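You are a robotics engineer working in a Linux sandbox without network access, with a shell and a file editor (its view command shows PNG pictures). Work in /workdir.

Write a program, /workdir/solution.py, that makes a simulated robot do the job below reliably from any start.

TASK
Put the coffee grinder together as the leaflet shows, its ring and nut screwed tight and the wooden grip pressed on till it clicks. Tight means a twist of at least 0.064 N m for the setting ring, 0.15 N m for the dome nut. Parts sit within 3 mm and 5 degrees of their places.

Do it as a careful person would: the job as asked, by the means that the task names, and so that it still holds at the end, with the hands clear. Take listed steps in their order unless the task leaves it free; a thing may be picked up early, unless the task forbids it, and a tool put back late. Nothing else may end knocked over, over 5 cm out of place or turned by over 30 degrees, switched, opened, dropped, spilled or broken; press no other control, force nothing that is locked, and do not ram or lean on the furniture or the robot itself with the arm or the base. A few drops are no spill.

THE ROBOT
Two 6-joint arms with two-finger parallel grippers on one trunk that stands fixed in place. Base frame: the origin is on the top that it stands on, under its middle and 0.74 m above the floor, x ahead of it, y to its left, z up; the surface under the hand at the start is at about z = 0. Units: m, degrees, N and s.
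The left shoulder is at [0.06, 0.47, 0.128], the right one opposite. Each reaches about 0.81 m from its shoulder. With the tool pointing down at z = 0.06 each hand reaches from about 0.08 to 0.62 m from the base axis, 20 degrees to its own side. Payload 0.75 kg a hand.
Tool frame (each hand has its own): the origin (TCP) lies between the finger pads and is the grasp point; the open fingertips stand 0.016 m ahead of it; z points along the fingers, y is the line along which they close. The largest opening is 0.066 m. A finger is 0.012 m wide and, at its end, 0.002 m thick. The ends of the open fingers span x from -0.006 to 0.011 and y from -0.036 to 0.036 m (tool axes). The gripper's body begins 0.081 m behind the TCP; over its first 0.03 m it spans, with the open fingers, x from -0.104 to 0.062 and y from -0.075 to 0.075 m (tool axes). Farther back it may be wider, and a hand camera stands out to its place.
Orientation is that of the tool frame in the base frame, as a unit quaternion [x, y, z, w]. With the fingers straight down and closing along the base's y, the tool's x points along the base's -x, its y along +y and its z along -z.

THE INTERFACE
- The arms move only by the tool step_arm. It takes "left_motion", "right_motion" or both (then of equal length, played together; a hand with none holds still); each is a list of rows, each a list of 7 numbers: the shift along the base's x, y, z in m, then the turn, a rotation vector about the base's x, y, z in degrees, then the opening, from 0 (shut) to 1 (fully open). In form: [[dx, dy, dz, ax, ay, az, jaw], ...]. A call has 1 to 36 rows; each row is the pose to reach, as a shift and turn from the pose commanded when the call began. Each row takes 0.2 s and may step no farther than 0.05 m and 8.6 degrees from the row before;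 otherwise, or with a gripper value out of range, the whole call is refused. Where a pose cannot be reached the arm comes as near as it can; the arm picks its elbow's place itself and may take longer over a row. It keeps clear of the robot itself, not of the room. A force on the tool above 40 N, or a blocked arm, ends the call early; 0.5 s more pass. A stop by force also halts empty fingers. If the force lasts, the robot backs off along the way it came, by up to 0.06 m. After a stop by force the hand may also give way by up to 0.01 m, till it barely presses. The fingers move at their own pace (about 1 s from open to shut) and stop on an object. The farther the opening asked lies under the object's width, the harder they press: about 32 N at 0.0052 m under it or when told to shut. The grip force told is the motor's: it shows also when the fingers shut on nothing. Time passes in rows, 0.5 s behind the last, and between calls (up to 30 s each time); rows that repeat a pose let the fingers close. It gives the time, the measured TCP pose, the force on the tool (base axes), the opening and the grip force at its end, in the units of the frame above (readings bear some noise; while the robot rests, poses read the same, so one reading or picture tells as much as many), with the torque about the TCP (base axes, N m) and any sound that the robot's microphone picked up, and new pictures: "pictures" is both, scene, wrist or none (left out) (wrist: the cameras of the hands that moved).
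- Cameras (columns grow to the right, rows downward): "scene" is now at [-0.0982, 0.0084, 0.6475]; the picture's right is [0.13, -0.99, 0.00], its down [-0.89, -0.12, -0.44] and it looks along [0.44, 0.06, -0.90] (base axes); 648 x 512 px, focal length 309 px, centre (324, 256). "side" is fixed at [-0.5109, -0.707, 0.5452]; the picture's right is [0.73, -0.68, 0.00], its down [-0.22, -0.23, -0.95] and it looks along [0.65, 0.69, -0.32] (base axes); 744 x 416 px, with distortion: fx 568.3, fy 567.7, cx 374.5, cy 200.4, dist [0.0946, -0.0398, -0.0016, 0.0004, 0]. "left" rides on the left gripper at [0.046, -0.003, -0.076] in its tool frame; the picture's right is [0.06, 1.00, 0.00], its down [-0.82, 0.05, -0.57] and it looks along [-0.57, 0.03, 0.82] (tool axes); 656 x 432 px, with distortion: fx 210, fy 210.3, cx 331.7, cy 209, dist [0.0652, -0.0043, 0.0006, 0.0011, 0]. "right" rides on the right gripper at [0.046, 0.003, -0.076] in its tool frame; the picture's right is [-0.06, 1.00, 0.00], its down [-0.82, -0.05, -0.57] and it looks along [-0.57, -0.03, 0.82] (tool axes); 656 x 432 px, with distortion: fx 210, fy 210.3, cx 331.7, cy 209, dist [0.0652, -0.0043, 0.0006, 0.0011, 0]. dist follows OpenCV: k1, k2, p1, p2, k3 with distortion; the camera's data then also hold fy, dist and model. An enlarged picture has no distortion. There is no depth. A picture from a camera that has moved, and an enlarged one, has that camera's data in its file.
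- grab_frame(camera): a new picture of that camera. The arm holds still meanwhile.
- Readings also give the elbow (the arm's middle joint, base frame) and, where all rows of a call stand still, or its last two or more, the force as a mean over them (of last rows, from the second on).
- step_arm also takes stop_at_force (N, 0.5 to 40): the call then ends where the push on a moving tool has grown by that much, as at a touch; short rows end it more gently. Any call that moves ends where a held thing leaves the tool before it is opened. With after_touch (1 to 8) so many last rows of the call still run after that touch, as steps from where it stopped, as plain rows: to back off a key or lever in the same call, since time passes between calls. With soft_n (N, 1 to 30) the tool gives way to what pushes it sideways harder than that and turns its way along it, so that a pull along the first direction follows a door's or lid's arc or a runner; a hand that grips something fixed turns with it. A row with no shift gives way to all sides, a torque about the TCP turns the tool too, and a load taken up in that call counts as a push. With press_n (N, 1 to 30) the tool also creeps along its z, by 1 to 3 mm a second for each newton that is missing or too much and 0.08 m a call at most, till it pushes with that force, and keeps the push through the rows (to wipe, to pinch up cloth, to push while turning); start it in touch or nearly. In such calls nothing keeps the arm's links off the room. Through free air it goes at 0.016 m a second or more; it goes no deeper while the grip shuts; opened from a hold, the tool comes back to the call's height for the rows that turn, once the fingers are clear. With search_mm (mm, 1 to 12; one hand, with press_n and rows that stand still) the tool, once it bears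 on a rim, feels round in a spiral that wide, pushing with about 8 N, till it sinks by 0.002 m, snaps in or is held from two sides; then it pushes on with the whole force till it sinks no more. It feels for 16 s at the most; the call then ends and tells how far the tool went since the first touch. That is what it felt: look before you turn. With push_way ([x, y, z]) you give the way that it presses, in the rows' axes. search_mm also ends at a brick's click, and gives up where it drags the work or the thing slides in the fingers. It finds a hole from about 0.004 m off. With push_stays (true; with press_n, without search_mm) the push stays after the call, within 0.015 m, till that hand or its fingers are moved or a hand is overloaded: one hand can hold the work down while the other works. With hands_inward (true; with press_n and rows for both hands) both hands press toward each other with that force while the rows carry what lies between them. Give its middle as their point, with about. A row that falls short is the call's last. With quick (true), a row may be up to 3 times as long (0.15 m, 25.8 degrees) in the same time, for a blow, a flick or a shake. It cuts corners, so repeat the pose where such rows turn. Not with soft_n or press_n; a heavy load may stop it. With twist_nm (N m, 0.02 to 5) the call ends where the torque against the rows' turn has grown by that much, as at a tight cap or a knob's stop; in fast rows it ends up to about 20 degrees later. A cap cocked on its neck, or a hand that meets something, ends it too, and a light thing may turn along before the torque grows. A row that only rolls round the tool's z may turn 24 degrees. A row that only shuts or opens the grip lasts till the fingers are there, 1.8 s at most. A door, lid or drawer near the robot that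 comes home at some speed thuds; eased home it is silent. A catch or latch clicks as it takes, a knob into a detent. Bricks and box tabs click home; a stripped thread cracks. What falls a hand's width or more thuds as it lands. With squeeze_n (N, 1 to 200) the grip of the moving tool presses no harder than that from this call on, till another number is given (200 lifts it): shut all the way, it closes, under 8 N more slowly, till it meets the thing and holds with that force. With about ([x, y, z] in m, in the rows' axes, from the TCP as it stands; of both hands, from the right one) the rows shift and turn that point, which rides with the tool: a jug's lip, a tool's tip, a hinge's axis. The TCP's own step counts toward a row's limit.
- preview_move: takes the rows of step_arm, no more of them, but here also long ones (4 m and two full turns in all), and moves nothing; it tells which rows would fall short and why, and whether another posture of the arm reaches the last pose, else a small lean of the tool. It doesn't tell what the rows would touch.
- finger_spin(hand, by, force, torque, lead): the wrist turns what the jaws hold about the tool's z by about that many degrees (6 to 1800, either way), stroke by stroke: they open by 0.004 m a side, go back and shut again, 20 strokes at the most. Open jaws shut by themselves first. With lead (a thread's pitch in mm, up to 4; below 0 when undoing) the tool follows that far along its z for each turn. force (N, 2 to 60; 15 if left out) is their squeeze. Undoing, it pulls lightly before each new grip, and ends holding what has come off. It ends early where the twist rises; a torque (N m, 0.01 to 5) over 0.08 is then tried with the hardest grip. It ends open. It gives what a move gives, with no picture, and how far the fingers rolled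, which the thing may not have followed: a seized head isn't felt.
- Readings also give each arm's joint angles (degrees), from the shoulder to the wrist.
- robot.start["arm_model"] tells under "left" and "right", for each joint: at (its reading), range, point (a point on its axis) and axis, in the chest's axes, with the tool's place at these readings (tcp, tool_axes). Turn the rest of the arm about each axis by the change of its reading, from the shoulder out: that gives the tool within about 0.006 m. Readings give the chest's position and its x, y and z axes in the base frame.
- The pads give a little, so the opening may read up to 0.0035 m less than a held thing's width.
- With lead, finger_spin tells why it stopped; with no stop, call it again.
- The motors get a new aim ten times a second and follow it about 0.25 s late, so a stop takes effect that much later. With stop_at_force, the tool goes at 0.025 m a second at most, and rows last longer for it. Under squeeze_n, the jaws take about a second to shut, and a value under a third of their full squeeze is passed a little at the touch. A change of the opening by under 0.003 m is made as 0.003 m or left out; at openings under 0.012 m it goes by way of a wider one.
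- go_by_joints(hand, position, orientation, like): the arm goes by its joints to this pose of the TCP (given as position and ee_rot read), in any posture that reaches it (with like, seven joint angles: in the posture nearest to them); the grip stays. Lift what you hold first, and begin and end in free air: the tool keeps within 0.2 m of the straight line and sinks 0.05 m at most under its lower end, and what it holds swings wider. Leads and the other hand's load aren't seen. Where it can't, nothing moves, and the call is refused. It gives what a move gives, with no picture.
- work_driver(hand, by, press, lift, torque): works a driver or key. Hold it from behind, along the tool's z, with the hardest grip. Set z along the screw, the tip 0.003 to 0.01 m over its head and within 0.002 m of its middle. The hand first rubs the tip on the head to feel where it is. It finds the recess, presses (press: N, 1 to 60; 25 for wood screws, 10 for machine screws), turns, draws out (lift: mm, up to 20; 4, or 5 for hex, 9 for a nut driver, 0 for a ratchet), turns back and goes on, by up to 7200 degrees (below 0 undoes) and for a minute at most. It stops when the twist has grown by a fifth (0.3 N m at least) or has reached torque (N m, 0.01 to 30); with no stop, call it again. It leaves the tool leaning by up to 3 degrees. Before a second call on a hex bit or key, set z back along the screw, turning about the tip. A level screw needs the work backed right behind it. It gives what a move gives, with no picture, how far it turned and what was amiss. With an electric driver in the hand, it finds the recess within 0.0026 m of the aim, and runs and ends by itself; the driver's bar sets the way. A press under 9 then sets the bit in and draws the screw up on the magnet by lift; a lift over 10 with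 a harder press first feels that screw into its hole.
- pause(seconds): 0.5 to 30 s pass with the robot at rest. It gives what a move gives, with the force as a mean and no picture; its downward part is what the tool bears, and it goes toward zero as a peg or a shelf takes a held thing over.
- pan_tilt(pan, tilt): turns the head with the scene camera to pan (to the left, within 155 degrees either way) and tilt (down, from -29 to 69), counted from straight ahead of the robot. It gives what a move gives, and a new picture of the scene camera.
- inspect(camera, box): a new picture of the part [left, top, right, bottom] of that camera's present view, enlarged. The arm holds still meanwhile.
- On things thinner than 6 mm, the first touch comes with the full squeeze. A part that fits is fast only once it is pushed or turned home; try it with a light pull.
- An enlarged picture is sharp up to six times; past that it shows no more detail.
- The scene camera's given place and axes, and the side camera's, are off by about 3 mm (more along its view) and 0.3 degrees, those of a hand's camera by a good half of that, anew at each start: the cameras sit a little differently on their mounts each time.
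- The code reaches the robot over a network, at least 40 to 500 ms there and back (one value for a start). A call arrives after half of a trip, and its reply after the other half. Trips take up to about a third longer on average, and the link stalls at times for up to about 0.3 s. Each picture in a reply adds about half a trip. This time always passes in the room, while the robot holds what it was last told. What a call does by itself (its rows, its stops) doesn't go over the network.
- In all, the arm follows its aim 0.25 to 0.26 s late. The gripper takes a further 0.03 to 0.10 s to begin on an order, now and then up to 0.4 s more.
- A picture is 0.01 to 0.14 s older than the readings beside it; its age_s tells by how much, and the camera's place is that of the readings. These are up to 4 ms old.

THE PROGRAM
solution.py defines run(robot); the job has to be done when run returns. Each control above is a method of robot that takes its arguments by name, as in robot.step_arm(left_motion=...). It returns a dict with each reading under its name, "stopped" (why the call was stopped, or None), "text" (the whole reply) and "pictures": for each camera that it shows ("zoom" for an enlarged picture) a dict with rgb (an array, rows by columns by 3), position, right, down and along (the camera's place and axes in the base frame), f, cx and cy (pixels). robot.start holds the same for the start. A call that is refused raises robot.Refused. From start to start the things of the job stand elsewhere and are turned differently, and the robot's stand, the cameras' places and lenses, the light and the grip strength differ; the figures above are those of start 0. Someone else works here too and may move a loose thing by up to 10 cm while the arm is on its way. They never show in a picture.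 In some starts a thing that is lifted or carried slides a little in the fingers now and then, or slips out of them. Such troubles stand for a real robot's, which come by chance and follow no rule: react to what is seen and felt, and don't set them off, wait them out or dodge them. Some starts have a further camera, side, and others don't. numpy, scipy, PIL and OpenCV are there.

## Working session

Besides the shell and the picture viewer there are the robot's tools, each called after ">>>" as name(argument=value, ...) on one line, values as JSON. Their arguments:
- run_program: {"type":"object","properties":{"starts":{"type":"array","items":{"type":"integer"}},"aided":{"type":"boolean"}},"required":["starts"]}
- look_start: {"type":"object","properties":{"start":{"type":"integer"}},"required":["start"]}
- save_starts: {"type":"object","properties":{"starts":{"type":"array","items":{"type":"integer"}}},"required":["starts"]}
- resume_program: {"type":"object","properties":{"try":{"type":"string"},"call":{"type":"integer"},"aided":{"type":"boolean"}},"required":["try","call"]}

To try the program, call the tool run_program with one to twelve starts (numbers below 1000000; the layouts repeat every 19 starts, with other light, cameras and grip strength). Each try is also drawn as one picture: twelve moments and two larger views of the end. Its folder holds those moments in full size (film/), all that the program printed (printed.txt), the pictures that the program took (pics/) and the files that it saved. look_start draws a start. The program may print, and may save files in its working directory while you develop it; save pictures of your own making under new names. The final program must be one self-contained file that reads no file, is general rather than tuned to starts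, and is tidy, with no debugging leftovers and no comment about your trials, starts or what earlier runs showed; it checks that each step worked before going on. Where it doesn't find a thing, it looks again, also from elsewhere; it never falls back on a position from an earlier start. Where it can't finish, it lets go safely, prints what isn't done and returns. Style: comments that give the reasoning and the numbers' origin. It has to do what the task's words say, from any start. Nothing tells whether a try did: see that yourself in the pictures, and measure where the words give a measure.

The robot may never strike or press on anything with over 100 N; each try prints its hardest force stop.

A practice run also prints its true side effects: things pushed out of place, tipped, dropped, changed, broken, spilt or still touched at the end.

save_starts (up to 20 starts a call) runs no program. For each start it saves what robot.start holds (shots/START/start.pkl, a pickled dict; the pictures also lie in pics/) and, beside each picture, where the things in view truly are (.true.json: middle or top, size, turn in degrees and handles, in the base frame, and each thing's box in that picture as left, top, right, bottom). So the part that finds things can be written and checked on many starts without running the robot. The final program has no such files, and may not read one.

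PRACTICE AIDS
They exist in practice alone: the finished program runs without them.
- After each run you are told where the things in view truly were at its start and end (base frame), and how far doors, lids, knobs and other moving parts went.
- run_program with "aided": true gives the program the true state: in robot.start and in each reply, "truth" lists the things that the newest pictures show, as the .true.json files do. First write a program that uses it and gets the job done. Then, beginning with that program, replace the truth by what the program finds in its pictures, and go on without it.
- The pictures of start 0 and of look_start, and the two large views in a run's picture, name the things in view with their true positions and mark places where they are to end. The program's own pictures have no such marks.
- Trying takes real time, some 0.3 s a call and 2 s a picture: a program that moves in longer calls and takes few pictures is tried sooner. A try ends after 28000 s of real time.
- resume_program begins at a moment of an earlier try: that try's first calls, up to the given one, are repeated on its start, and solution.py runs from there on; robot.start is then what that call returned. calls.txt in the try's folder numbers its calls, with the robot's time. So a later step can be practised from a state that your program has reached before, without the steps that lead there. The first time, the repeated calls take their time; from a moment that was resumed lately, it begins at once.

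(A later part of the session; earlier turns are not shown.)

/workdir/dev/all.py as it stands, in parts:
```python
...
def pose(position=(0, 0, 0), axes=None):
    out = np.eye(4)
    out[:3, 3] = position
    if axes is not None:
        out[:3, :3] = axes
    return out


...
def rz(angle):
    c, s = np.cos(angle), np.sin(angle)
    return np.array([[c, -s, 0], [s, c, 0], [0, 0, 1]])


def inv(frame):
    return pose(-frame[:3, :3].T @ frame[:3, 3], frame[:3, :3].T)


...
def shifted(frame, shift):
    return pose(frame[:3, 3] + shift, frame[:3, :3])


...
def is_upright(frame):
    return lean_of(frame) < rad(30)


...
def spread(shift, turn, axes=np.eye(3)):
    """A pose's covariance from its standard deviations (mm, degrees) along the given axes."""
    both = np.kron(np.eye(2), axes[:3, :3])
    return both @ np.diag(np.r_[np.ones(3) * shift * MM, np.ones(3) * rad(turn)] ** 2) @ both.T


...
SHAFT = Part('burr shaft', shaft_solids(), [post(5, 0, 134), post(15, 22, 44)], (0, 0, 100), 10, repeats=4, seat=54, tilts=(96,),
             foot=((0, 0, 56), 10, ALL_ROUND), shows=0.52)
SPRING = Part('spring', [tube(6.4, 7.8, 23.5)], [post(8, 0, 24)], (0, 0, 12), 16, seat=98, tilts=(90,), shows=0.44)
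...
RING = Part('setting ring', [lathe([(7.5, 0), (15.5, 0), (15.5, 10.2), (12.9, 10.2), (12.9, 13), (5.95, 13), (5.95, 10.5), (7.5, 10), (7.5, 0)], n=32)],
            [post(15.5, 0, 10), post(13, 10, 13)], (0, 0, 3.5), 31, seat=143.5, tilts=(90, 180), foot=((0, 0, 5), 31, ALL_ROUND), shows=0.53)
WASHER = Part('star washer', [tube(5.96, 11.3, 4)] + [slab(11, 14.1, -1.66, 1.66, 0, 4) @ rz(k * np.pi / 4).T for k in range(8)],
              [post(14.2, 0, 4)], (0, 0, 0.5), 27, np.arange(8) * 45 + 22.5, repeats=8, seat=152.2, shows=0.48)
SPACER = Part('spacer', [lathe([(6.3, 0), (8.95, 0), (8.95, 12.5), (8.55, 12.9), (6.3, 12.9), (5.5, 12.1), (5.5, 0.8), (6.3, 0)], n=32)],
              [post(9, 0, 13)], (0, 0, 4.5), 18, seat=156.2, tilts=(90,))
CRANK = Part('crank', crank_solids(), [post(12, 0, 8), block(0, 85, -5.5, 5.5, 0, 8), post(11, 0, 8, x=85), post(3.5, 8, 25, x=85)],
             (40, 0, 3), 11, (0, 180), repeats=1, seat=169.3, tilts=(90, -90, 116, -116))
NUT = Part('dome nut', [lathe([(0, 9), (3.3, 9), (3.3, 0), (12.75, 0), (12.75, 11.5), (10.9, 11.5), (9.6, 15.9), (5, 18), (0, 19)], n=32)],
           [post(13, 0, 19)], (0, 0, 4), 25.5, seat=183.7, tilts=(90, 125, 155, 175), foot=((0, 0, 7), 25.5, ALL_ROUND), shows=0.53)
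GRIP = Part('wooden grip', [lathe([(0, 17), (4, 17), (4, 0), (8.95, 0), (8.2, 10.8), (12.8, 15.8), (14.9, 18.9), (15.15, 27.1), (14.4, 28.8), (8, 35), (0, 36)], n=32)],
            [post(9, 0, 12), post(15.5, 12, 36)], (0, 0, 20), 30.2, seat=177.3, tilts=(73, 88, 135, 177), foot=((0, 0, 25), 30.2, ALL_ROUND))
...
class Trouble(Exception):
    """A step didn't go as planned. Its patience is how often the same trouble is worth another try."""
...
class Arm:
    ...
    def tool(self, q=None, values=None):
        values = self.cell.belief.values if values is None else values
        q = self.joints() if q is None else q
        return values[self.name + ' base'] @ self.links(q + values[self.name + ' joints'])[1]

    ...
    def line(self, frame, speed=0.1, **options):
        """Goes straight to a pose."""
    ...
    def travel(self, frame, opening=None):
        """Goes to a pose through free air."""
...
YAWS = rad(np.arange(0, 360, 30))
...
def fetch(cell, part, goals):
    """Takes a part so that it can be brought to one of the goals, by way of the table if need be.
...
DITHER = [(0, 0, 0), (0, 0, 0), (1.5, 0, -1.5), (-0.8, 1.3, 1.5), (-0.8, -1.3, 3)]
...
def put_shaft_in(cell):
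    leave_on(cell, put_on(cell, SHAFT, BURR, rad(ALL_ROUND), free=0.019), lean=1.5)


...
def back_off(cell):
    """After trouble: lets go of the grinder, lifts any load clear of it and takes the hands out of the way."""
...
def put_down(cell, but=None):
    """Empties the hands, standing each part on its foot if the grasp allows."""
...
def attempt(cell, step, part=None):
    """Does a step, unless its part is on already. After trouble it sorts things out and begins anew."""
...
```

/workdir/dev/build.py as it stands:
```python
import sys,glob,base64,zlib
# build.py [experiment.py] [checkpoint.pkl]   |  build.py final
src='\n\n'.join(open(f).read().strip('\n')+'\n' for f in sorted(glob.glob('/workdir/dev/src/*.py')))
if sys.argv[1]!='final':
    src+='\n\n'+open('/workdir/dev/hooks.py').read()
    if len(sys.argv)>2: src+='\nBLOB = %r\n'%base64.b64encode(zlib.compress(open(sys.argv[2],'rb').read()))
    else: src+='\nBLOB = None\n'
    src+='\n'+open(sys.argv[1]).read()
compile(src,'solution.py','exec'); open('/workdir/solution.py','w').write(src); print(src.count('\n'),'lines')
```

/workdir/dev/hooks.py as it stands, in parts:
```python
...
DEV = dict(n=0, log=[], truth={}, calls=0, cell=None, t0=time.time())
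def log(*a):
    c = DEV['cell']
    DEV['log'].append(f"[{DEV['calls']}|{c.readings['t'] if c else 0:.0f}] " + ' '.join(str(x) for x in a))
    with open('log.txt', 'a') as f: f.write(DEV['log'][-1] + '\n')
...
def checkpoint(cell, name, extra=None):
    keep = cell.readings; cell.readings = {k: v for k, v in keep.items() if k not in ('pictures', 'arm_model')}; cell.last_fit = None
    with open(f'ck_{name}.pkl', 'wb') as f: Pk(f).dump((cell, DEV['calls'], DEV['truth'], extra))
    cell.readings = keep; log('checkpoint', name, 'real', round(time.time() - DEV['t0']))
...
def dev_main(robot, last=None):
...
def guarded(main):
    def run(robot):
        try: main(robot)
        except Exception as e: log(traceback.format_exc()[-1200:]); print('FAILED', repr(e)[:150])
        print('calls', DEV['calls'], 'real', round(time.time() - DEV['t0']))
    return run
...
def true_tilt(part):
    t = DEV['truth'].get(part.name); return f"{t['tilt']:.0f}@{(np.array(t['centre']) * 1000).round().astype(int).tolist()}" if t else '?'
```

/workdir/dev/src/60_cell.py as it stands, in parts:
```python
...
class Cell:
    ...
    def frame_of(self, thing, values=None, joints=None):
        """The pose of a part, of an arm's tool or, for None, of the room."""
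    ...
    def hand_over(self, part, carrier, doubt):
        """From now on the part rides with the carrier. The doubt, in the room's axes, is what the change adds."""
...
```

```bash
cd /workdir/dev; cat > y7.py <<'EOF'
def note(s):
    with open('sum.txt', 'a') as f: f.write(s + '\n')
def main(robot):
    cell = dev_main(robot, last='ring burr in')
    rng = np.random.default_rng(int(abs(robot.start['left_position'][0]) * 1e5 + abs(robot.start['right_position'][1]) * 1e7))
    a0 = rng.uniform(0, 2 * np.pi)
    for k in range(6):
        a = a0 + k * 2 * np.pi / 3
        DITHER[0] = (2.3 * np.cos(a), 2.3 * np.sin(a), 0) if 2 <= k < 5 else (0, 0, 0)
        if k:
            cell.hand_over(SHAFT, None, spread(0, 0))
        n0, t0 = len(DEV['log']), cell.readings['t']
        log('===== shaft', k, np.round(DITHER[0], 1))
        done = []
        def step(cell):
            if k == 5 and not done:
                goals = {yaw: [pose((0.28, -0.08, up), rz(yaw)) for up in (0.1, 0.13)] for yaw in YAWS}
                arm, yaw = fetch(cell, SHAFT, goals); done.append(1)
                arm.travel(goals[yaw][1] @ inv(cell.belief.values[SHAFT]))
                DEV['drop'] = int(rng.integers(1, 6))
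                arm.line(shifted(arm.tool(), np.array([0.0, 0.1, 0])), speed=0.03)
                raise Trouble('no drop')
            put_shaft_in(cell)
        try: attempt(cell, step, SHAFT); res = 'ok'
        except Trouble as t: res = 'FAIL ' + str(t)
        L = DEV['log'][n0:]
        note(f"{k} {np.round(DITHER[0][:2], 1)} {res} {true_tilt(SHAFT)} low {[l.split('lowered to')[-1].strip() for l in L if 'lowered to' in l]} troubles {[l.split('TROUBLE')[-1].strip()[:40] for l in L if 'TROUBLE' in l]} {cell.readings['t'] - t0:.0f}s")
        checkpoint(cell, 's%d' % k)
        if res != 'ok': return
    parts = [SPRING, RING, WASHER, SPACER, CRANK, NUT, GRIP]
    for k in rng.permutation(len(parts))[:3]:
        part, done, t0 = parts[k], [], cell.readings['t']
        def step(cell):
            if done: return
            goals = {yaw: [pose((0.28, -0.06, up), rz(yaw)) for up in (0.14, 0.17)] for yaw in (part.yaws if part.repeats != 1 else YAWS)}
            arm, yaw = fetch(cell, part, goals)
            DEV['drop'] = int(rng.integers(1, 14)); done.append(1)
            arm.travel(goals[yaw][1] @ inv(cell.belief.values[part]))
            raise Trouble('no drop')
        log('===== drop', part); n0 = len(DEV['log'])
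        try: attempt(cell, step); res = 'ok'
        except Trouble as t:
            res = 'FAIL ' + str(t)
            with contextlib.suppress(Trouble): back_off(cell); put_down(cell)
            if part in cell.lost or not is_upright(cell.frame_of(part)):
                cell.lost.discard(part); cell.carriers.pop(part, None)
        DEV.pop('drop', None); L = DEV['log'][n0:]
        note(f"{part}: {res} true {true_tilt(part)} found {[l.split('tilt')[-1].strip() for l in L if '   accept' in l]} looks {sum('-- look_closely' in l for l in L)} turns {sum('-- turn_up' in l for l in L)} troubles {sum('TROUBLE' in l for l in L)} {cell.readings['t'] - t0:.0f}s")
        checkpoint(cell, 'd' + part.name.split()[-1])
def print(*a): pass
run = guarded(main)
EOF
sed -n '/def hand_over/,/def presume/p;/def mounted/,/^$/p;/def things/,/^$/p' src/60_cell.py; python3 build.py y7.py
```

```text
    def things(self):
        return [part for part, carrier in self.carriers.items() if part not in self.lost and carrier not in self.lost]

    def mounted(self):
        return [part for part in PARTS if self.carriers.get(part) is BODY]

    def hand_over(self, part, carrier, doubt):
        """From now on the part rides with the carrier. The doubt, in the room's axes, is what the change adds."""
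        joints = {arm: arm.joints() for arm in self.arms}
        self.belief.derive(part, lambda values: inv(self.frame_of(carrier, values, joints)) @ self.frame_of(part, values, joints))
        self.carriers[part] = carrier
        both = np.kron(np.eye(2), self.frame_of(carrier)[:3, :3])
        self.belief.loosen(part, both.T @ doubt @ both, part.hold)
        for arm in self.arms:
            arm.load = next((held for held, by in self.carriers.items() if by is arm), None)

    def presume(self, part, frame, shift, turn):
2782 lines
```

>>> run_program(starts=[114,115,118,123,124,126,127,129,132,116,120,121], aided=true)

```text
start 114: the program ran to its end; ended at 1378 s after 879 calls; force stops 0; side effects: none; picture: runs/034_start114/film.png
truly, at the start (base frame, m): grinder body middle [0.351, 0.109, 0.049], turned -63.0 degrees; grounds drawer middle [0.215, 0.287, 0.02], turned 31.0 degrees; ring burr middle [0.082, 0.331, 0.012], turned -63.0 degrees; burr shaft middle [0.332, -0.161, 0.075], turned -104.0 degrees; spring middle [0.458, -0.105, 0.012], turned 55.0 degrees; copper hopper middle [0.408, 0.331, 0.03], turned -23.0 degrees; star washer middle [0.287, -0.093, 0.02], turned -104.0 degrees; spacer middle [0.526, 0.054, 0.007], turned -111.0 degrees; crank middle [0.15, -0.034, 0.013], turned -118.0 degrees; setting ring middle [0.41, 0.229, 0.007], turned 106.0 degrees; dome nut middle [0.22, 0.182, 0.01], turned 87.0 degrees; wooden grip middle [0.179, 0.1, 0.018], turned 140.0 degrees; parts board middle [0.26, -0.117, 0.015], turned -104.0 degrees; grinder leaflet middle [0.593, 0.327, 0.133], turned -88.0 degrees; leaf pane middle [0.335, -0.407, 0.046], turned -90.0 degrees; amber pane middle [0.42, -0.407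, 0.046], turned -90.0 degrees
truly, at the end (base frame, m): grinder body middle [0.32, 0.074, 0.049], turned 176.0 degrees; grounds drawer middle [0.321, 0.092, 0.032], turned 176.0 degrees; ring burr middle [0.32, 0.074, 0.087], turned 176.0 degrees; burr shaft middle [0.288, -0.013, 0.055], turned 180.0 degrees; spring middle [0.458, -0.105, 0.012], turned 55.0 degrees; copper hopper middle [0.408, 0.331, 0.03], turned -23.0 degrees; star washer middle [0.286, -0.094, 0.02], turned -104.0 degrees; spacer middle [0.526, 0.054, 0.007], turned -111.0 degrees; crank middle [0.15, -0.034, 0.013], turned -118.0 degrees; setting ring middle [0.41, 0.229, 0.007], turned 106.0 degrees; dome nut middle [0.22, 0.182, 0.01], turned 87.0 degrees; wooden grip middle [0.179, 0.1, 0.018], turned 140.0 degrees; parts board middle [0.259, -0.118, 0.015], turned -104.0 degrees; blue pane middle [0.25, -0.407, 0.046], turned -90.0 degrees; leaf pane middle [0.335, -0.407, 0.046], turned -90.0 degrees; hall door handle middle [-0.063, 0.866, 0.086], turned to -0.0 degrees (shut 0.0, open 40.0)
truly, parts that move: hall door handle turns from 0 (shut) to 40 (open) degrees: -0 at the start, -0 to -0 on the way, -0 at the end

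start 115: the program ran to its end; ended at 1584 s after 856 calls; force stops 0; side effects: wh gr spring on the floor; picture: runs/034_start115/film.png
truly, at the start (base frame, m): grinder body middle [0.327, 0.189, 0.049], turned 117.0 degrees; grounds drawer middle [0.121, 0.075, 0.02], turned -103.0 degrees; ring burr middle [0.229, 0.522, 0.012], turned -5.0 degrees; burr shaft middle [0.422, -0.164, 0.075], turned -88.0 degrees; spring middle [0.492, -0.149, 0.012], turned 31.0 degrees; copper hopper middle [0.409, 0.399, 0.03], turned -21.0 degrees; star washer middle [0.36, -0.112, 0.02], turned -88.0 degrees; spacer middle [0.465, 0.231, 0.007], turned -154.0 degrees; crank middle [0.305, -0.219, 0.013], turned 11.0 degrees; setting ring middle [0.182, -0.012, 0.007], turned 6.0 degrees; dome nut middle [0.464, 0.005, 0.01], turned -117.0 degrees; wooden grip middle [0.432, 0.07, 0.018], turned 54.0 degrees; parts board middle [0.341, -0.142, 0.015], turned -88.0 degrees; leaf pane middle [0.335, -0.407, 0.046], turned -90.0 degrees; blue pane middle [0.25, -0.407, 0.046], turned -90.0 degrees; amber pane middle [0.42, -0.407, 0.046], turned -90.0 degrees
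truly, at the end (base frame, m): grinder body middle [0.284, 0.068, 0.049], turned 137.0 degrees; grounds drawer middle [0.296, 0.081, 0.032], turned 137.0 degrees; ring burr middle [0.284, 0.068, 0.087], turned -44.0 degrees; burr shaft middle [0.284, 0.068, 0.121], turned 179.0 degrees; spring middle [0.722, 0.576, -0.732], turned 0.0 degrees; copper hopper middle [0.409, 0.399, 0.03], turned -21.0 degrees; star washer middle [0.36, -0.112, 0.02], turned -88.0 degrees; spacer middle [0.465, 0.231, 0.007], turned -154.0 degrees; crank middle [0.305, -0.219, 0.013], turned 11.0 degrees; setting ring middle [0.267, -0.05, 0.007], turned -32.0 degrees; dome nut middle [0.184, -0.037, 0.01], turned -94.0 degrees; wooden grip middle [0.432, 0.07, 0.018], turned 54.0 degrees; parts board middle [0.341, -0.142, 0.015], turned -88.0 degrees; blue pane middle [0.25, -0.407, 0.046], turned -90.0 degrees; leaf pane middle [0.335, -0.407, 0.046], turned -90.0 degrees; hall door handle middle [-0.062, 0.866, 0.086], turned to -0.0 degrees (shut 0.0, open 40.0)
truly, parts that move: hall door handle turns from 0 (shut) to 40 (open) degrees: -0 at the start, -0 to -0 on the way, -0 at the end

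start 118: the program ran to its end; ended at 1523 s after 901 calls; force stops 0; side effects: none; picture: runs/034_start118/film.png
truly, at the start (base frame, m): grinder body middle [0.366, 0.14, 0.049], turned -82.0 degrees; grounds drawer middle [0.238, 0.354, 0.02], turned 108.0 degrees; ring burr middle [0.234, 0.466, 0.012], turned 167.0 degrees; burr shaft middle [0.366, -0.239, 0.075], turned -115.0 degrees; spring middle [0.414, 0.034, 0.012], turned 124.0 degrees; copper hopper middle [0.415, 0.359, 0.03], turned -146.0 degrees; star washer middle [0.335, -0.164, 0.02], turned -115.0 degrees; spacer middle [0.221, 0.071, 0.007], turned 37.0 degrees; crank middle [0.214, 0.006, 0.013], turned -169.0 degrees; setting ring middle [0.191, 0.172, 0.007], turned 123.0 degrees; dome nut middle [0.474, 0.056, 0.01], turned -1.0 degrees; wooden grip middle [0.476, -0.05, 0.018], turned 4.0 degrees; parts board middle [0.304, -0.182, 0.015], turned -115.0 degrees; leaf pane middle [0.335, -0.407, 0.046], turned -90.0 degrees; amber pane middle [0.42, -0.407, 0.046], turned -90.0 degrees; blue pane middle [0.25, -0.407, 0.046], turned -90.0 degrees
truly, at the end (base frame, m): grinder body middle [0.277, 0.047, 0.049], turned 175.0 degrees; grounds drawer middle [0.279, 0.066, 0.032], turned 175.0 degrees; ring burr middle [0.277, 0.047, 0.087], turned 175.0 degrees; burr shaft middle [0.277, 0.048, 0.121], turned 172.0 degrees; spring middle [0.378, -0.043, 0.012], turned 105.0 degrees; copper hopper middle [0.415, 0.359, 0.03], turned -146.0 degrees; star washer middle [0.335, -0.164, 0.02], turned -115.0 degrees; spacer middle [0.144, 0.08, 0.007], turned 102.0 degrees; crank middle [0.086, -0.179, 0.013], turned 150.0 degrees; setting ring middle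 [0.191, 0.172, 0.007], turned 123.0 degrees; dome nut middle [0.449, 0.045, 0.01], turned 2.0 degrees; wooden grip middle [0.476, -0.05, 0.018], turned 4.0 degrees; grinder leaflet middle [0.603, 0.331, 0.133], turned -92.0 degrees; parts board middle [0.304, -0.183, 0.015], turned -116.0 degrees; tulip pane middle [0.25, -0.493, 0.046], turned -90.0 degrees; amber pane middle [0.335, -0.493, 0.046], turned -90.0 degrees
truly, parts that move: hall door handle turns from 0 (shut) to 40 (open) degrees: -0 at the start, -0 to -0 on the way, -0 at the end

start 123: the program ran to its end; ended at 994 s after 635 calls; force stops 0; side effects: none; picture: runs/034_start123/film.png
truly, at the start (base frame, m): grinder body middle [0.319, 0.083, 0.049], turned -84.0 degrees; grounds drawer middle [0.235, 0.255, 0.02], turned 89.0 degrees; ring burr middle [0.157, 0.339, 0.012], turned 128.0 degrees; burr shaft middle [0.429, -0.164, 0.075], turned -85.0 degrees; spring middle [0.423, -0.014, 0.012], turned 125.0 degrees; copper hopper middle [0.425, 0.223, 0.03], turned -98.0 degrees; star washer middle [0.365, -0.114, 0.02], turned -85.0 degrees; spacer middle [0.376, -0.278, 0.007], turned -4.0 degrees; crank middle [0.186, -0.018, 0.013], turned -172.0 degrees; setting ring middle [0.503, 0.007, 0.007], turned 44.0 degrees; dome nut middle [0.333, -0.284, 0.01], turned -7.0 degrees; wooden grip middle [0.28, -0.026, 0.018], turned 52.0 degrees; parts board middle [0.348, -0.145, 0.015], turned -85.0 degrees; leaf pane middle [0.335, -0.407, 0.046], turned -90.0 degrees; blue pane middle [0.25, -0.407, 0.046], turned -90.0 degrees; amber pane middle [0.42, -0.407, 0.046], turned -90.0 degrees
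truly, at the end (base frame, m): grinder body middle [0.297, 0.108, 0.049], turned -146.0 degrees; grounds drawer middle [0.287, 0.123, 0.032], turned -146.0 degrees; ring burr middle [0.297, 0.107, 0.087], turned 33.0 degrees; burr shaft middle [0.297, 0.108, 0.121], turned 72.0 degrees; spring middle [0.423, -0.014, 0.012], turned 125.0 degrees; copper hopper middle [0.425, 0.223, 0.03], turned -98.0 degrees; star washer middle [0.364, -0.115, 0.02], turned -86.0 degrees; spacer middle [0.377, -0.223, 0.007], turned -10.0 degrees; crank middle [0.186, -0.018, 0.013], turned -172.0 degrees; setting ring middle [0.503, 0.007, 0.007], turned 44.0 degrees; dome nut middle [0.166, -0.102, 0.01], turned -61.0 degrees; wooden grip middle [0.289, -0.047, 0.018], turned 37.0 degrees; parts board middle [0.346, -0.146, 0.015], turned -86.0 degrees; leaf pane middle [0.335, -0.407, 0.046], turned -90.0 degrees; amber pane middle [0.42, -0.407, 0.046], turned -90.0 degrees; blue pane middle [0.25, -0.407, 0.046], turned -90.0 degrees

start 124: the program ran to its end; ended at 1803 s after 1039 calls; force stops 0; side effects: none; picture: runs/034_start124/film.png
truly, at the start (base frame, m): grinder body middle [0.145, 0.236, 0.049], turned 68.0 degrees; grounds drawer middle [0.412, 0.136, 0.02], turned 128.0 degrees; ring burr middle [0.319, 0.561, 0.012], turned 0.0 degrees; burr shaft middle [0.394, -0.078, 0.075], turned -89.0 degrees; spring middle [0.373, 0.281, 0.012], turned -115.0 degrees; copper hopper middle [0.389, 0.404, 0.03], turned 145.0 degrees; star washer middle [0.333, -0.024, 0.02], turned -89.0 degrees; spacer middle [0.418, 0.035, 0.007], turned -163.0 degrees; crank middle [0.274, 0.075, 0.013], turned 118.0 degrees; setting ring middle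 [0.312, 0.253, 0.007], turned 175.0 degrees; dome nut middle [0.181, 0.11, 0.01], turned 19.0 degrees; wooden grip middle [0.267, -0.186, 0.018], turned -35.0 degrees; amber pane middle [0.335, -0.393, 0.046], turned -90.0 degrees; tulip pane middle [0.25, -0.393, 0.046], turned -90.0 degrees; blue pane middle [0.42, -0.393, 0.046], turned -90.0 degrees; leaf pane middle [0.335, -0.307, 0.046], turned -90.0 degrees
truly, at the end (base frame, m): grinder body middle [0.22, 0.07, 0.049], turned 88.0 degrees; grounds drawer middle [0.238, 0.07, 0.032], turned 88.0 degrees; ring burr middle [0.22, 0.07, 0.087], turned -92.0 degrees; burr shaft middle [0.219, 0.07, 0.121], turned 161.0 degrees; spring middle [0.373, 0.281, 0.012], turned -115.0 degrees; copper hopper middle [0.389, 0.404, 0.03], turned 145.0 degrees; star washer middle [0.3, -0.041, 0.018], turned -92.0 degrees; spacer middle [0.313, -0.045, 0.015], turned 177.0 degrees; crank middle [0.129, -0.166, 0.013], turned 127.0 degrees; setting ring middle [0.312, 0.253, 0.007], turned 175.0 degrees; dome nut middle [0.147, -0.058, 0.01], turned 82.0 degrees; wooden grip middle [0.267, -0.186, 0.018], turned -35.0 degrees; blue pane middle [0.25, -0.307, 0.046], turned -90.0 degrees; parts board middle [0.313, -0.055, 0.015], turned -90.0 degrees; leaf pane middle [0.335, -0.307, 0.046], turned -90.0 degrees; tulip pane middle [0.25, -0.393, 0.046], turned -90.0 degrees

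start 126: the program ran to its end; ended at 1138 s after 736 calls; force stops 0; side effects: none; picture: runs/034_start126/film.png
truly, at the start (base frame, m): grinder body middle [0.201, 0.162, 0.049], turned -178.0 degrees; grounds drawer middle [0.259, 0.314, 0.02], turned -78.0 degrees; ring burr middle [0.122, 0.301, 0.012], turned 161.0 degrees; burr shaft middle [0.39, -0.246, 0.075], turned -112.0 degrees; spring middle [0.465, 0.072, 0.012], turned -82.0 degrees; copper hopper middle [0.275, 0.48, 0.03], turned 152.0 degrees; star washer middle [0.355, -0.172, 0.02], turned -112.0 degrees; spacer middle [0.347, 0.178, 0.007], turned 36.0 degrees; crank middle [0.228, -0.183, 0.029], turned 159.0 degrees; setting ring middle [0.528, 0.098, 0.007], turned -164.0 degrees; dome nut middle [0.3, 0.03, 0.01], turned 135.0 degrees; wooden grip middle [0.424, 0.299, 0.018], turned 5.0 degrees; parts board middle [0.325, -0.193, 0.015], turned -112.0 degrees; leaf pane middle [0.335, -0.407, 0.046], turned -90.0 degrees; amber pane middle [0.42, -0.407, 0.046], turned -90.0 degrees; blue pane middle [0.25, -0.407, 0.046], turned -90.0 degrees
truly, at the end (base frame, m): grinder body middle [0.213, 0.127, 0.049], turned -177.0 degrees; grounds drawer middle [0.212, 0.145, 0.032], turned -177.0 degrees; ring burr middle [0.213, 0.126, 0.087], turned -178.0 degrees; burr shaft middle [0.212, 0.127, 0.121], turned -157.0 degrees; spring middle [0.424, 0.026, 0.012], turned -92.0 degrees; copper hopper middle [0.275, 0.48, 0.03], turned 152.0 degrees; star washer middle [0.354, -0.173, 0.02], turned -112.0 degrees; spacer middle [0.347, 0.178, 0.007], turned 36.0 degrees; crank middle [0.228, -0.183, 0.029], turned 158.0 degrees; setting ring middle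 [0.528, 0.098, 0.007], turned -164.0 degrees; dome nut middle [0.28, -0.046, 0.01], turned 86.0 degrees; wooden grip middle [0.338, 0.018, 0.018], turned 178.0 degrees; parts board middle [0.324, -0.193, 0.015], turned -112.0 degrees; tulip pane middle [0.25, -0.493, 0.046], turned -90.0 degrees; amber pane middle [0.335, -0.493, 0.046], turned -90.0 degrees; grinder leaflet middle [0.573, 0.376, 0.133], turned -93.0 degrees
truly, parts that move: hall door handle turns from 0 (shut) to 40 (open) degrees: -0 at the start, -0 to -0 on the way, -0 at the end

start 127: the program ran to its end; ended at 649 s after 428 calls; force stops 0; side effects: none; picture: runs/034_start127/film.png
truly, at the start (base frame, m): grinder body middle [0.327, 0.197, 0.049], turned 119.0 degrees; grounds drawer middle [0.107, 0.32, 0.02], turned 96.0 degrees; ring burr middle [0.118, 0.615, 0.012], turned -133.0 degrees; burr shaft middle [0.324, -0.034, 0.075], turned -97.0 degrees; spring middle [0.478, 0.202, 0.012], turned 36.0 degrees; copper hopper middle [0.343, 0.559, 0.03], turned 107.0 degrees; star washer middle [0.271, 0.028, 0.02], turned -97.0 degrees; spacer middle [0.101, 0.246, 0.007], turned -158.0 degrees; crank middle [0.467, 0.004, 0.013], turned -167.0 degrees; setting ring middle [0.272, 0.381, 0.007], turned -62.0 degrees; dome nut middle [0.299, -0.12, 0.01], turned -27.0 degrees; wooden grip middle [0.291, -0.174, 0.018], turned 72.0 degrees; amber pane middle [0.285, -0.343, 0.046], turned -90.0 degrees; blue pane middle [0.37, -0.343, 0.046], turned -90.0 degrees; tulip pane middle [0.2, -0.343, 0.046], turned -90.0 degrees; leaf pane middle [0.285, -0.257, 0.046], turned -90.0 degrees
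truly, at the end (base frame, m): grinder body middle [0.327, 0.197, 0.049], turned 119.0 degrees; grounds drawer middle [0.107, 0.32, 0.02], turned 96.0 degrees; ring burr middle [0.118, 0.615, 0.012], turned -133.0 degrees; burr shaft middle [0.324, -0.034, 0.075], turned -97.0 degrees; spring middle [0.478, 0.202, 0.012], turned 36.0 degrees; copper hopper middle [0.343, 0.559, 0.03], turned 107.0 degrees; star washer middle [0.271, 0.028, 0.02], turned -97.0 degrees; spacer middle [0.101, 0.246, 0.007], turned -158.0 degrees; crank middle [0.467, 0.004, 0.013], turned -167.0 degrees; setting ring middle [0.272, 0.381, 0.007], turned -62.0 degrees; dome nut middle [0.299, -0.12, 0.01], turned -27.0 degrees; wooden grip middle [0.291, -0.174, 0.018], turned 72.0 degrees; blue pane middle [0.2, -0.257, 0.046], turned -90.0 degrees; leaf pane middle [0.285, -0.257, 0.046], turned -90.0 degrees; parts board middle [0.247, 0.0, 0.015], turned -97.0 degrees; amber pane middle [0.37, -0.257, 0.046], turned -90.0 degrees

start 129: the program ran to its end; ended at 2080 s after 1129 calls; force stops 0; side effects: none; picture: runs/034_start129/film.png
truly, at the start (base frame, m): grinder body middle [0.195, 0.21, 0.049], turned 178.0 degrees; grounds drawer middle [0.342, 0.472, 0.02], turned -93.0 degrees; ring burr middle [0.196, 0.342, 0.012], turned -95.0 degrees; burr shaft middle [0.294, -0.197, 0.075], turned -111.0 degrees; spring middle [0.157, 0.073, 0.012], turned 178.0 degrees; copper hopper middle [0.336, 0.251, 0.03], turned 118.0 degrees; star washer middle [0.257, -0.125, 0.02], turned -111.0 degrees; spacer middle [0.42, 0.081, 0.007], turned 174.0 degrees; crank middle [0.132, -0.065, 0.02], turned 144.0 degrees; setting ring middle [0.233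, 0.096, 0.007], turned -78.0 degrees; dome nut middle [0.222, -0.007, 0.01], turned -102.0 degrees; wooden grip middle [0.339, 0.023, 0.018], turned 32.0 degrees; parts board middle [0.228, -0.146, 0.015], turned -111.0 degrees; grinder leaflet middle [0.536, 0.345, 0.133], turned -91.0 degrees; leaf pane middle [0.285, -0.357, 0.046], turned -90.0 degrees; amber pane middle [0.37, -0.357, 0.046], turned -90.0 degrees
truly, at the end (base frame, m): grinder body middle [0.217, 0.069, 0.049], turned 179.0 degrees; grounds drawer middle [0.218, 0.088, 0.032], turned 179.0 degrees; ring burr middle [0.217, 0.07, 0.087], turned 179.0 degrees; burr shaft middle [0.217, 0.069, 0.121], turned 161.0 degrees; spring middle [0.293, -0.045, 0.012], turned -91.0 degrees; copper hopper middle [0.336, 0.251, 0.03], turned 118.0 degrees; star washer middle [0.283, -0.047, 0.021], turned 79.0 degrees; spacer middle [0.42, 0.081, 0.007], turned 174.0 degrees; crank middle [0.071, -0.241, 0.005], turned -179.0 degrees; setting ring middle [0.404, -0.036, 0.007], turned -136.0 degrees; dome nut middle [0.266, -0.062, 0.01], turned -98.0 degrees; wooden grip middle [0.339, 0.023, 0.018], turned 32.0 degrees; tulip pane middle [0.2, -0.443, 0.046], turned -90.0 degrees; amber pane middle [0.285, -0.443, 0.046], turned -90.0 degrees; blue pane middle [0.37, -0.443, 0.046], turned -90.0 degrees; pane rack middle [0.285, -0.4, 0.01], turned -90.0 degrees
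truly, parts that move: hall door handle turns from 0 (shut) to 40 (open) degrees: -0 at the start, -0 to -0 on the way, -0 at the end

start 132: the program ran to its end; ended at 1522 s after 857 calls; force stops 0; side effects: none; picture: runs/034_start132/film.png
truly, at the start (base frame, m): grinder body middle [0.314, 0.076, 0.049], turned 34.0 degrees; grounds drawer middle [0.039, 0.228, 0.02], turned 49.0 degrees; ring burr middle [0.305, 0.225, 0.012], turned -68.0 degrees; burr shaft middle [0.338, -0.29, 0.075], turned -119.0 degrees; spring middle [0.401, -0.069, 0.012], turned 59.0 degrees; copper hopper middle [0.34, 0.394, 0.03], turned -168.0 degrees; star washer middle [0.312, -0.212, 0.02], turned -119.0 degrees; spacer middle [0.454, -0.052, 0.007], turned -15.0 degrees; crank middle [0.259, -0.159, 0.021], turned -138.0 degrees; setting ring middle [0.187, 0.231, 0.007], turned -118.0 degrees; dome nut middle [0.121, -0.085, 0.01], turned -70.0 degrees; wooden grip middle [0.158, 0.024, 0.018], turned -140.0 degrees; parts board middle [0.28, -0.229, 0.015], turned -119.0 degrees; leaf pane middle [0.285, -0.457, 0.046], turned -90.0 degrees; amber pane middle [0.37, -0.457, 0.046], turned -90.0 degrees; blue pane middle [0.2, -0.457, 0.046], turned -90.0 degrees
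truly, at the end (base frame, m): grinder body middle [0.292, 0.049, 0.049], turned -150.0 degrees; grounds drawer middle [0.284, 0.065, 0.032], turned -150.0 degrees; ring burr middle [0.293, 0.049, 0.087], turned -150.0 degrees; burr shaft middle [0.292, 0.049, 0.121], turned -4.0 degrees; spring middle [0.401, -0.069, 0.012], turned 59.0 degrees; copper hopper middle [0.34, 0.394, 0.03], turned -168.0 degrees; star washer middle [0.312, -0.213, 0.02], turned -119.0 degrees; spacer middle [0.433, -0.071, 0.007], turned 39.0 degrees; crank middle [0.259, -0.16, 0.021], turned -139.0 degrees; setting ring middle [0.187, 0.231, 0.007], turned -118.0 degrees; dome nut middle [0.247, -0.047, 0.01], turned -52.0 degrees; wooden grip middle [0.161, -0.018, 0.018], turned -118.0 degrees; parts board middle [0.28, -0.229, 0.015], turned -119.0 degrees; leaf pane middle [0.285, -0.457, 0.046], turned -90.0 degrees; amber pane middle [0.37, -0.457, 0.046], turned -90.0 degrees; blue pane middle [0.2, -0.457, 0.046], turned -90.0 degrees
truly, parts that move: hall door handle turns from 0 (shut) to 40 (open) degrees: -0 at the start, -0 to -0 on the way, -0 at the end

start 116: the program ran to its end; ended at 940 s after 546 calls; force stops 0; side effects: none; picture: runs/034_start116/film.png
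truly, at the start (base frame, m): grinder body middle [0.285, 0.039, 0.049], turned -51.0 degrees; grounds drawer middle [0.173, 0.339, 0.02], turned 84.0 degrees; ring burr middle [0.135, 0.228, 0.012], turned -114.0 degrees; burr shaft middle [0.34, -0.168, 0.075], turned -92.0 degrees; spring middle [0.117, -0.134, 0.012], turned 17.0 degrees; copper hopper middle [0.317, 0.341, 0.03], turned -46.0 degrees; star washer middle [0.283, -0.111, 0.02], turned -92.0 degrees; spacer middle [0.402, 0.051, 0.007], turned -140.0 degrees; crank middle [0.464, -0.191, 0.013], turned 113.0 degrees; setting ring middle [0.055, -0.103, 0.007], turned -17.0 degrees; dome nut middle [0.352, -0.26, 0.01], turned 24.0 degrees; wooden grip middle [0.134, -0.015, 0.018], turned 153.0 degrees; amber pane middle [0.37, -0.457, 0.046], turned -90.0 degrees; blue pane middle [0.37, -0.543, 0.046], turned -90.0 degrees; window leaflet middle [0.559, -0.49, 0.133], turned -90.0 degrees; leaf pane middle [0.285, -0.457, 0.046], turned -90.0 degrees
truly, at the end (base frame, m): grinder body middle [0.264, 0.053, 0.049], turned -151.0 degrees; grounds drawer middle [0.255, 0.069, 0.032], turned -151.0 degrees; ring burr middle [0.264, 0.054, 0.087], turned -151.0 degrees; burr shaft middle [0.255, 0.024, 0.104], turned -17.0 degrees; spring middle [0.117, -0.134, 0.012], turned 17.0 degrees; copper hopper middle [0.317, 0.341, 0.03], turned -46.0 degrees; star washer middle [0.278, -0.12, 0.02], turned -96.0 degrees; spacer middle [0.402, 0.051, 0.007], turned -140.0 degrees; crank middle [0.464, -0.191, 0.013], turned 113.0 degrees; setting ring middle [0.055, -0.103, 0.007], turned -17.0 degrees; dome nut middle [0.352, -0.26, 0.01], turned 24.0 degrees; wooden grip middle [0.134, -0.015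, 0.018], turned 153.0 degrees; tulip pane middle [0.2, -0.543, 0.046], turned -90.0 degrees; amber pane middle [0.285, -0.543, 0.046], turned -90.0 degrees; blue pane middle [0.37, -0.543, 0.046], turned -90.0 degrees; blue pane middle [0.2, -0.457, 0.046], turned -90.0 degrees
truly, parts that move: hall door handle turns from 0 (shut) to 40 (open) degrees: -0 at the start, -0 to -0 on the way, -0 at the end

start 120: the program ran to its end; ended at 817 s after 537 calls; force stops 0; side effects: none; picture: runs/034_start120/film.png
truly, at the start (base frame, m): grinder body middle [0.267, 0.018, 0.049], turned -100.0 degrees; grounds drawer middle [0.285, 0.328, 0.02], turned 107.0 degrees; ring burr middle [0.429, 0.253, 0.012], turned -69.0 degrees; burr shaft middle [0.415, -0.275, 0.075], turned -90.0 degrees; spring middle [0.196, -0.172, 0.012], turned 51.0 degrees; copper hopper middle [0.318, 0.171, 0.03], turned 76.0 degrees; star washer middle [0.355, -0.22, 0.02], turned -90.0 degrees; spacer middle [0.394, -0.061, 0.007], turned 173.0 degrees; crank middle [0.308, -0.352, 0.013], turned 14.0 degrees; setting ring middle [0.179, 0.26, 0.007], turned 90.0 degrees; dome nut middle [0.348, -0.089, 0.01], turned 86.0 degrees; wooden grip middle [0.13, -0.159, 0.018], turned 75.0 degrees; parts board middle [0.335, -0.25, 0.015], turned -90.0 degrees; grinder leaflet middle [0.598, 0.2, 0.133], turned -86.0 degrees; blue pane middle [0.25, -0.507, 0.046], turned -90.0 degrees; leaf pane middle [0.335, -0.507, 0.046], turned -90.0 degrees
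truly, at the end (base frame, m): grinder body middle [0.233, 0.032, 0.049], turned -161.0 degrees; grounds drawer middle [0.228, 0.05, 0.032], turned -161.0 degrees; ring burr middle [0.234, 0.032, 0.087], turned 19.0 degrees; burr shaft middle [0.233, 0.032, 0.121], turned -141.0 degrees; spring middle [0.196, -0.172, 0.012], turned 51.0 degrees; copper hopper middle [0.318, 0.171, 0.03], turned 76.0 degrees; star washer middle [0.354, -0.221, 0.02], turned -91.0 degrees; spacer middle [0.307, -0.048, 0.007], turned -178.0 degrees; crank middle [0.328, -0.051, 0.013], turned 55.0 degrees; setting ring middle [0.184, 0.32, 0.007], turned 77.0 degrees; dome nut middle [0.348, -0.089, 0.01], turned 86.0 degrees; wooden grip middle [0.13, -0.159, 0.018], turned 75.0 degrees; parts board middle [0.333, -0.251, 0.015], turned -91.0 degrees; grinder leaflet middle [0.598, 0.2, 0.133], turned -86.0 degrees; hall door handle middle [-0.063, 0.766, 0.086], turned to -0.0 degrees (shut 0.0, open 40.0); hall door middle [0.04, 1.033, 0.214], turned to 69.0 degrees (shut 0.0, open 100.0)
truly, parts that move: hall door handle turns from 0 (shut) to 40 (open) degrees: -0 at the start, -0 to -0 on the way, -0 at the end; hall door turns from 0 (shut) to 100 (open) degrees: 69 at the start, 69 to 69 on the way, 69 at the end

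start 121: the program ran to its end; ended at 963 s after 594 calls; force stops 0; side effects: none; picture: runs/034_start121/film.png
truly, at the start (base frame, m): grinder body middle [0.264, 0.134, 0.049], turned -19.0 degrees; grounds drawer middle [0.191, 0.281, 0.02], turned -105.0 degrees; ring burr middle [0.223, 0.455, 0.012], turned -177.0 degrees; burr shaft middle [0.496, -0.16, 0.075], turned -127.0 degrees; spring middle [0.283, 0.017, 0.012], turned 116.0 degrees; copper hopper middle [0.422, 0.289, 0.03], turned -32.0 degrees; star washer middle [0.481, -0.08, 0.02], turned -127.0 degrees; spacer middle [0.384, 0.068, 0.007], turned 165.0 degrees; crank middle [0.391, -0.117, 0.021], turned 66.0 degrees; setting ring middle [0.392, 0.186, 0.007], turned -143.0 degrees; dome nut middle [0.087, 0.062, 0.01], turned 144.0 degrees; wooden grip middle [0.402, -0.311, 0.018], turned -150.0 degrees; parts board middle [0.447, -0.092, 0.015], turned -127.0 degrees; grinder leaflet middle [0.609, 0.34, 0.133], turned -90.0 degrees; leaf pane middle [0.335, -0.407, 0.046], turned -90.0 degrees; amber pane middle [0.42, -0.407, 0.046], turned -90.0 degrees
truly, at the end (base frame, m): grinder body middle [0.211, 0.115, 0.049], turned 3.0 degrees; grounds drawer middle [0.212, 0.097, 0.032], turned 3.0 degrees; ring burr middle [0.211, 0.115, 0.087], turned -178.0 degrees; burr shaft middle [0.211, 0.115, 0.121], turned 157.0 degrees; spring middle [0.283, 0.017, 0.012], turned 116.0 degrees; copper hopper middle [0.422, 0.289, 0.03], turned -32.0 degrees; star washer middle [0.294, -0.036, 0.002], turned 113.0 degrees; spacer middle [0.384, 0.068, 0.007], turned 165.0 degrees; crank middle [0.327, -0.034, 0.013], turned 62.0 degrees; setting ring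 middle [0.392, 0.186, 0.007], turned -143.0 degrees; dome nut middle [0.101, 0.04, 0.01], turned 129.0 degrees; wooden grip middle [0.402, -0.311, 0.018], turned -150.0 degrees; parts board middle [0.447, -0.093, 0.015], turned -127.0 degrees; leaf pane middle [0.335, -0.407, 0.046], turned -90.0 degrees; amber pane middle [0.42, -0.407, 0.046], turned -90.0 degrees; blue pane middle [0.25, -0.407, 0.046], turned -90.0 degrees
truly, parts that move: hall door handle turns from 0 (shut) to 40 (open) degrees: -0 at the start, -0 to -0 on the way, -0 at the end
```

```bash
cd /workdir/runs; for d in 034_start*; do echo $d; cat $d/sum.txt 2>/dev/null | cut -c1-260; done
```

```text
034_start114
0 [0 0] ok 0@[320, 74, 121] low ['0.4'] troubles [] 50s
1 [0 0] ok 0@[320, 74, 121] low ['-0.3'] troubles [] 48s
2 [-2.3  0.4] ok 0@[320, 74, 121] low ['21.9', '21.7', '-0.4'] troubles [] 43s
3 [ 0.8 -2.2] ok 0@[320, 74, 121] low ['0.2'] troubles [] 32s
4 [1.5 1.8] ok 0@[320, 74, 121] low ['21.4', '20.3', '19.3', '17.2', '16.3', '15.9', '15.7', '15.1', '14.6', '16.5', '15.1', '14.7', '16.6', '-2.8'] troubles [] 124s
5 [0 0] FAIL the burr shaft cannot be found 39@[288, -13, 55] low [] troubles ['the burr shaft cannot be found', 'the burr shaft cannot be found'] 848s
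034_start115
0 [0 0] ok 0@[284, 68, 121] low ['22.6', '0.3'] troubles [] 66s
1 [0 0] ok 0@[284, 67, 121] low ['-0.1'] troubles [] 60s
2 [0.2 2.3] ok 0@[284, 67, 121] low ['21.4', '-0.7'] troubles [] 48s
3 [-2.1 -1. ] ok 0@[284, 68, 121] low ['21.5', '20.7', '20.6', '19.4', '18.6', '18.1', '0.9', '-0.0'] troubles [] 99s
4 [ 1.9 -1.3] ok 0@[284, 68, 121] low ['21.8', '-0.1'] troubles [] 46s
5 [0 0] ok 0@[284, 68, 121] low ['1.1', '22.0', '0.5'] troubles ['the burr shaft did not stay where it was'] 265s
setting ring: ok true 0@[267, -49, 7] found ['0'] looks 1 turns 0 troubles 0 64s
spring: FAIL neither hand can stand the spring up true 90@[722, 576, -732] found ['90', '88', '90'] looks 16 turns 4 troubles 4 466s
dome nut: ok true 0@[184, -37, 10] found ['89'] looks 1 turns 2 troubles 0 171s
034_start116
0 [0 0] FAIL neither hand can stand the burr shaft up 90@[255, 24, 104] low ['-8.0'] troubles ['the burr shaft cannot be found', 'neither hand can stand the burr shaft up', 'neither hand can stand the burr shaft up', 'neither hand can stand the burr shaft up',
034_start118
0 [0 0] ok 0@[276, 47, 121] low ['0.6'] troubles [] 52s
1 [0 0] ok 0@[276, 47, 121] low ['0.1'] troubles [] 51s
2 [-2.3  0.1] ok 0@[276, 47, 121] low ['21.8', '21.5', '-0.3'] troubles [] 49s
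3 [ 1.  -2.1] ok 0@[276, 48, 121] low ['21.8', '-0.0'] troubles [] 42s
4 [1.3 1.9] ok 0@[277, 47, 121] low ['21.4', '20.7', '20.6', '18.2', '17.1', '16.9', '18.5', '17.2', '16.0', '17.2', '16.9', '15.9', '16.3', '15.4', '15.3', '-0.7'] troubles ['the burr shaft does not go down onto its'] 176s
5 [0 0] ok 0@[277, 48, 121] low ['22.2', '0.1'] troubles [] 143s
spring: ok true 0@[378, -43, 12] found ['0'] looks 1 turns 0 troubles 0 61s
spacer: ok true 0@[144, 80, 7] found ['0'] looks 1 turns 0 troubles 0 63s
dome nut: ok true 0@[449, 45, 10] found ['0'] looks 21 turns 0 troubles 1 565s
034_start120
0 [0 0] ok 0@[233, 32, 121] low ['0.3'] troubles [] 50s
1 [0 0] ok 0@[233, 32, 121] low ['-0.1'] troubles [] 52s
2 [-2.3  0.2] ok 0@[233, 32, 121] low ['21.8', '21.5', '21.1', '18.7', '-0.2'] troubles [] 66s
3 [ 1.  -2.1] ok 0@[233, 32, 121] low ['-0.3'] troubles [] 36s
4 [1.3 1.9] ok 0@[233, 32, 121] low ['21.4', '21.2', '-0.8'] troubles [] 50s
5 [0 0] ok 0@[233, 32, 121] low ['0.3'] troubles [] 110s
spacer: ok true 0@[307, -48, 7] found ['0'] looks 1 turns 0 troubles 0 54s
setting ring: ok true 0@[184, 320, 7] found ['0'] looks 1 turns 0 troubles 0 73s
crank: ok true 0@[328, -51, 13] found ['0'] looks 1 turns 0 troubles 0 80s
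034_start121
0 [0 0] ok 0@[211, 115, 121] low ['0.2'] troubles [] 58s
1 [0 0] ok 0@[211, 115, 121] low ['-0.2'] troubles [] 50s
2 [ 2.1 -1. ] ok 0@[211, 115, 121] low ['21.8', '-0.2'] troubles [] 38s
3 [-0.1  2.3] ok 0@[211, 115, 121] low ['21.7', '21.9', '21.5', '17.8', '17.2', '17.3', '17.5', '17.7', '17.7', '17.3', '16.8', '-2.6'] troubles [] 122s
4 [-1.9 -1.3] ok 0@[211, 115, 121] low ['22.0', '22.0', '-0.1'] troubles [] 46s
5 [0 0] ok 0@[211, 115, 121] low ['0.2'] troubles [] 117s
crank: ok true 0@[327, -34, 13] found ['1'] looks 1 turns 0 troubles 0 98s
dome nut: ok true 0@[101, 40, 10] found ['0'] looks 1 turns 0 troubles 0 77s
star washer: ok true 0@[294, -36, 2] found ['0'] looks 2 turns 0 troubles 0 97s
034_start123
0 [0 0] ok 0@[297, 107, 121] low ['22.3', '0.3'] troubles [] 64s
1 [0 0] ok 0@[297, 108, 121] low ['23.2', '1.1'] troubles [] 54s
2 [ 2.3 -0. ] ok 0@[297, 108, 121] low ['23.1', '22.9', '0.7'] troubles [] 49s
3 [-1.1  2. ] ok 0@[297, 108, 121] low ['22.3', '0.7'] troubles [] 40s
4 [-1.2 -2. ] ok 0@[297, 108, 121] low ['22.6', '0.7'] troubles [] 39s
5 [0 0] ok 0@[297, 108, 121] low ['0.9'] troubles [] 116s
dome nut: ok true 0@[166, -102, 10] found ['178', '153'] looks 2 turns 4 troubles 1 260s
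spacer: ok true 0@[377, -223, 7] found ['0'] looks 1 turns 0 troubles 0 61s
wooden grip: ok true 0@[289, -47, 18] found ['0'] looks 1 turns 0 troubles 0 57s
034_start124
0 [0 0] ok 0@[219, 70, 121] low ['22.7', '0.9'] troubles [] 64s
1 [0 0] ok 0@[219, 70, 121] low ['0.5'] troubles [] 52s
2 [1.  2.1] ok 0@[220, 70, 121] low ['21.8', '20.5', '-1.4'] troubles [] 51s
3 [-2.3 -0.2] ok 0@[219, 70, 121] low ['21.7', '20.0', '-1.6'] troubles [] 56s
4 [ 1.3 -1.9] ok 0@[220, 71, 121] low ['21.9', '-0.5'] troubles [] 50s
5 [0 0] ok 0@[219, 70, 121] low ['0.5'] troubles [] 157s
spacer: ok true 0@[313, -45, 15] found ['0'] looks 1 turns 0 troubles 0 60s
star washer: FAIL the star washer cannot be found true 43@[300, -41, 18] found [] looks 40 turns 0 troubles 2 836s
crank: ok true 0@[129, -166, 13] found ['2'] looks 1 turns 0 troubles 0 105s
034_start126
0 [0 0] ok 0@[213, 127, 121] low ['0.1'] troubles [] 48s
1 [0 0] ok 0@[213, 126, 121] low ['-0.2'] troubles [] 49s
2 [-2.  -1.1] ok 0@[213, 127, 121] low ['21.9', '21.8', '-0.5'] troubles [] 50s
3 [ 2.  -1.2] ok 0@[213, 127, 121] low ['21.8', '-0.5'] troubles [] 40s
4 [0.1 2.3] ok 0@[213, 126, 121] low ['21.6', '21.2', '20.7', '16.7', '16.6', '16.1', '16.7', '16.0', '15.6', '17.1', '16.3', '15.7', '17.1', '15.8', '15.3', '19.3', '18.5', '18.1', '16.4', '16.0', '15.4', '16.7', '15.4', '2.6', '-0.1'] troubles ['the burr sha
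5 [0 0] ok 0@[212, 127, 121] low ['0.5'] troubles [] 109s
dome nut: ok true 0@[280, -46, 10] found ['0'] looks 1 turns 0 troubles 0 71s
wooden grip: ok true 0@[338, 18, 18] found ['180', '72'] looks 2 turns 2 troubles 1 196s
spring: ok true 0@[424, 26, 12] found ['0'] looks 1 turns 0 troubles 0 90s
034_start127
034_start129
0 [0 0] ok 0@[217, 69, 121] low ['23.0', '1.3'] troubles [] 68s
1 [0 0] ok 0@[217, 69, 121] low ['0.5'] troubles [] 54s
2 [ 2.2 -0.8] ok 0@[217, 69, 121] low ['22.5', '20.4', '20.3', '0.5'] troubles [] 72s
3 [-0.4  2.3] ok 0@[217, 70, 121] low ['21.7', '20.9', '20.6', '17.0', '16.4', '16.3', '20.7', '20.3', '-1.8'] troubles [] 106s
4 [-1.8 -1.5] ok 0@[217, 70, 121] low ['22.3', '21.6', '-0.4'] troubles [] 52s
5 [0 0] ok 0@[217, 69, 121] low ['22.0', '20.8', '20.9', '-0.1'] troubles [] 166s
spring: ok true 0@[287, -53, 12] found ['0'] looks 1 turns 0 troubles 0 78s
crank: ok true 170@[71, -241, 5] found ['135', '11'] looks 4 turns 3 troubles 3 244s
star washer: FAIL the star washer cannot be found true 121@[283, -47, 21] found ['0'] looks 40 turns 0 troubles 2 822s
034_start132
0 [0 0] ok 0@[292, 48, 121] low ['0.4'] troubles [] 52s
1 [0 0] ok 0@[292, 48, 121] low ['0.5'] troubles [] 54s
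2 [-1.3 -1.9] ok 0@[292, 49, 121] low ['22.4', '0.5'] troubles [] 48s
3 [ 2.3 -0.2] ok 0@[292, 48, 121] low ['22.7', '20.7', '20.2', '18.7', '18.3', '17.9', '16.0', '15.5', '15.2', '16.2', '15.7', '-4.8'] troubles [] 129s
4 [-1.   2.1] ok 0@[292, 49, 121] low ['21.4', '21.0', '20.6', '0.3'] troubles [] 73s
5 [0 0] ok 0@[292, 48, 121] low ['22.5', '22.2', '22.0', '0.2'] troubles [] 173s
spacer: ok true 0@[433, -71, 7] found ['0'] looks 1 turns 0 troubles 0 74s
wooden grip: ok true 0@[161, -18, 18] found ['131'] looks 21 turns 2 troubles 1 602s
dome nut: ok true 0@[247, -47, 10] found ['0'] looks 1 turns 0 troubles 0 59s
```

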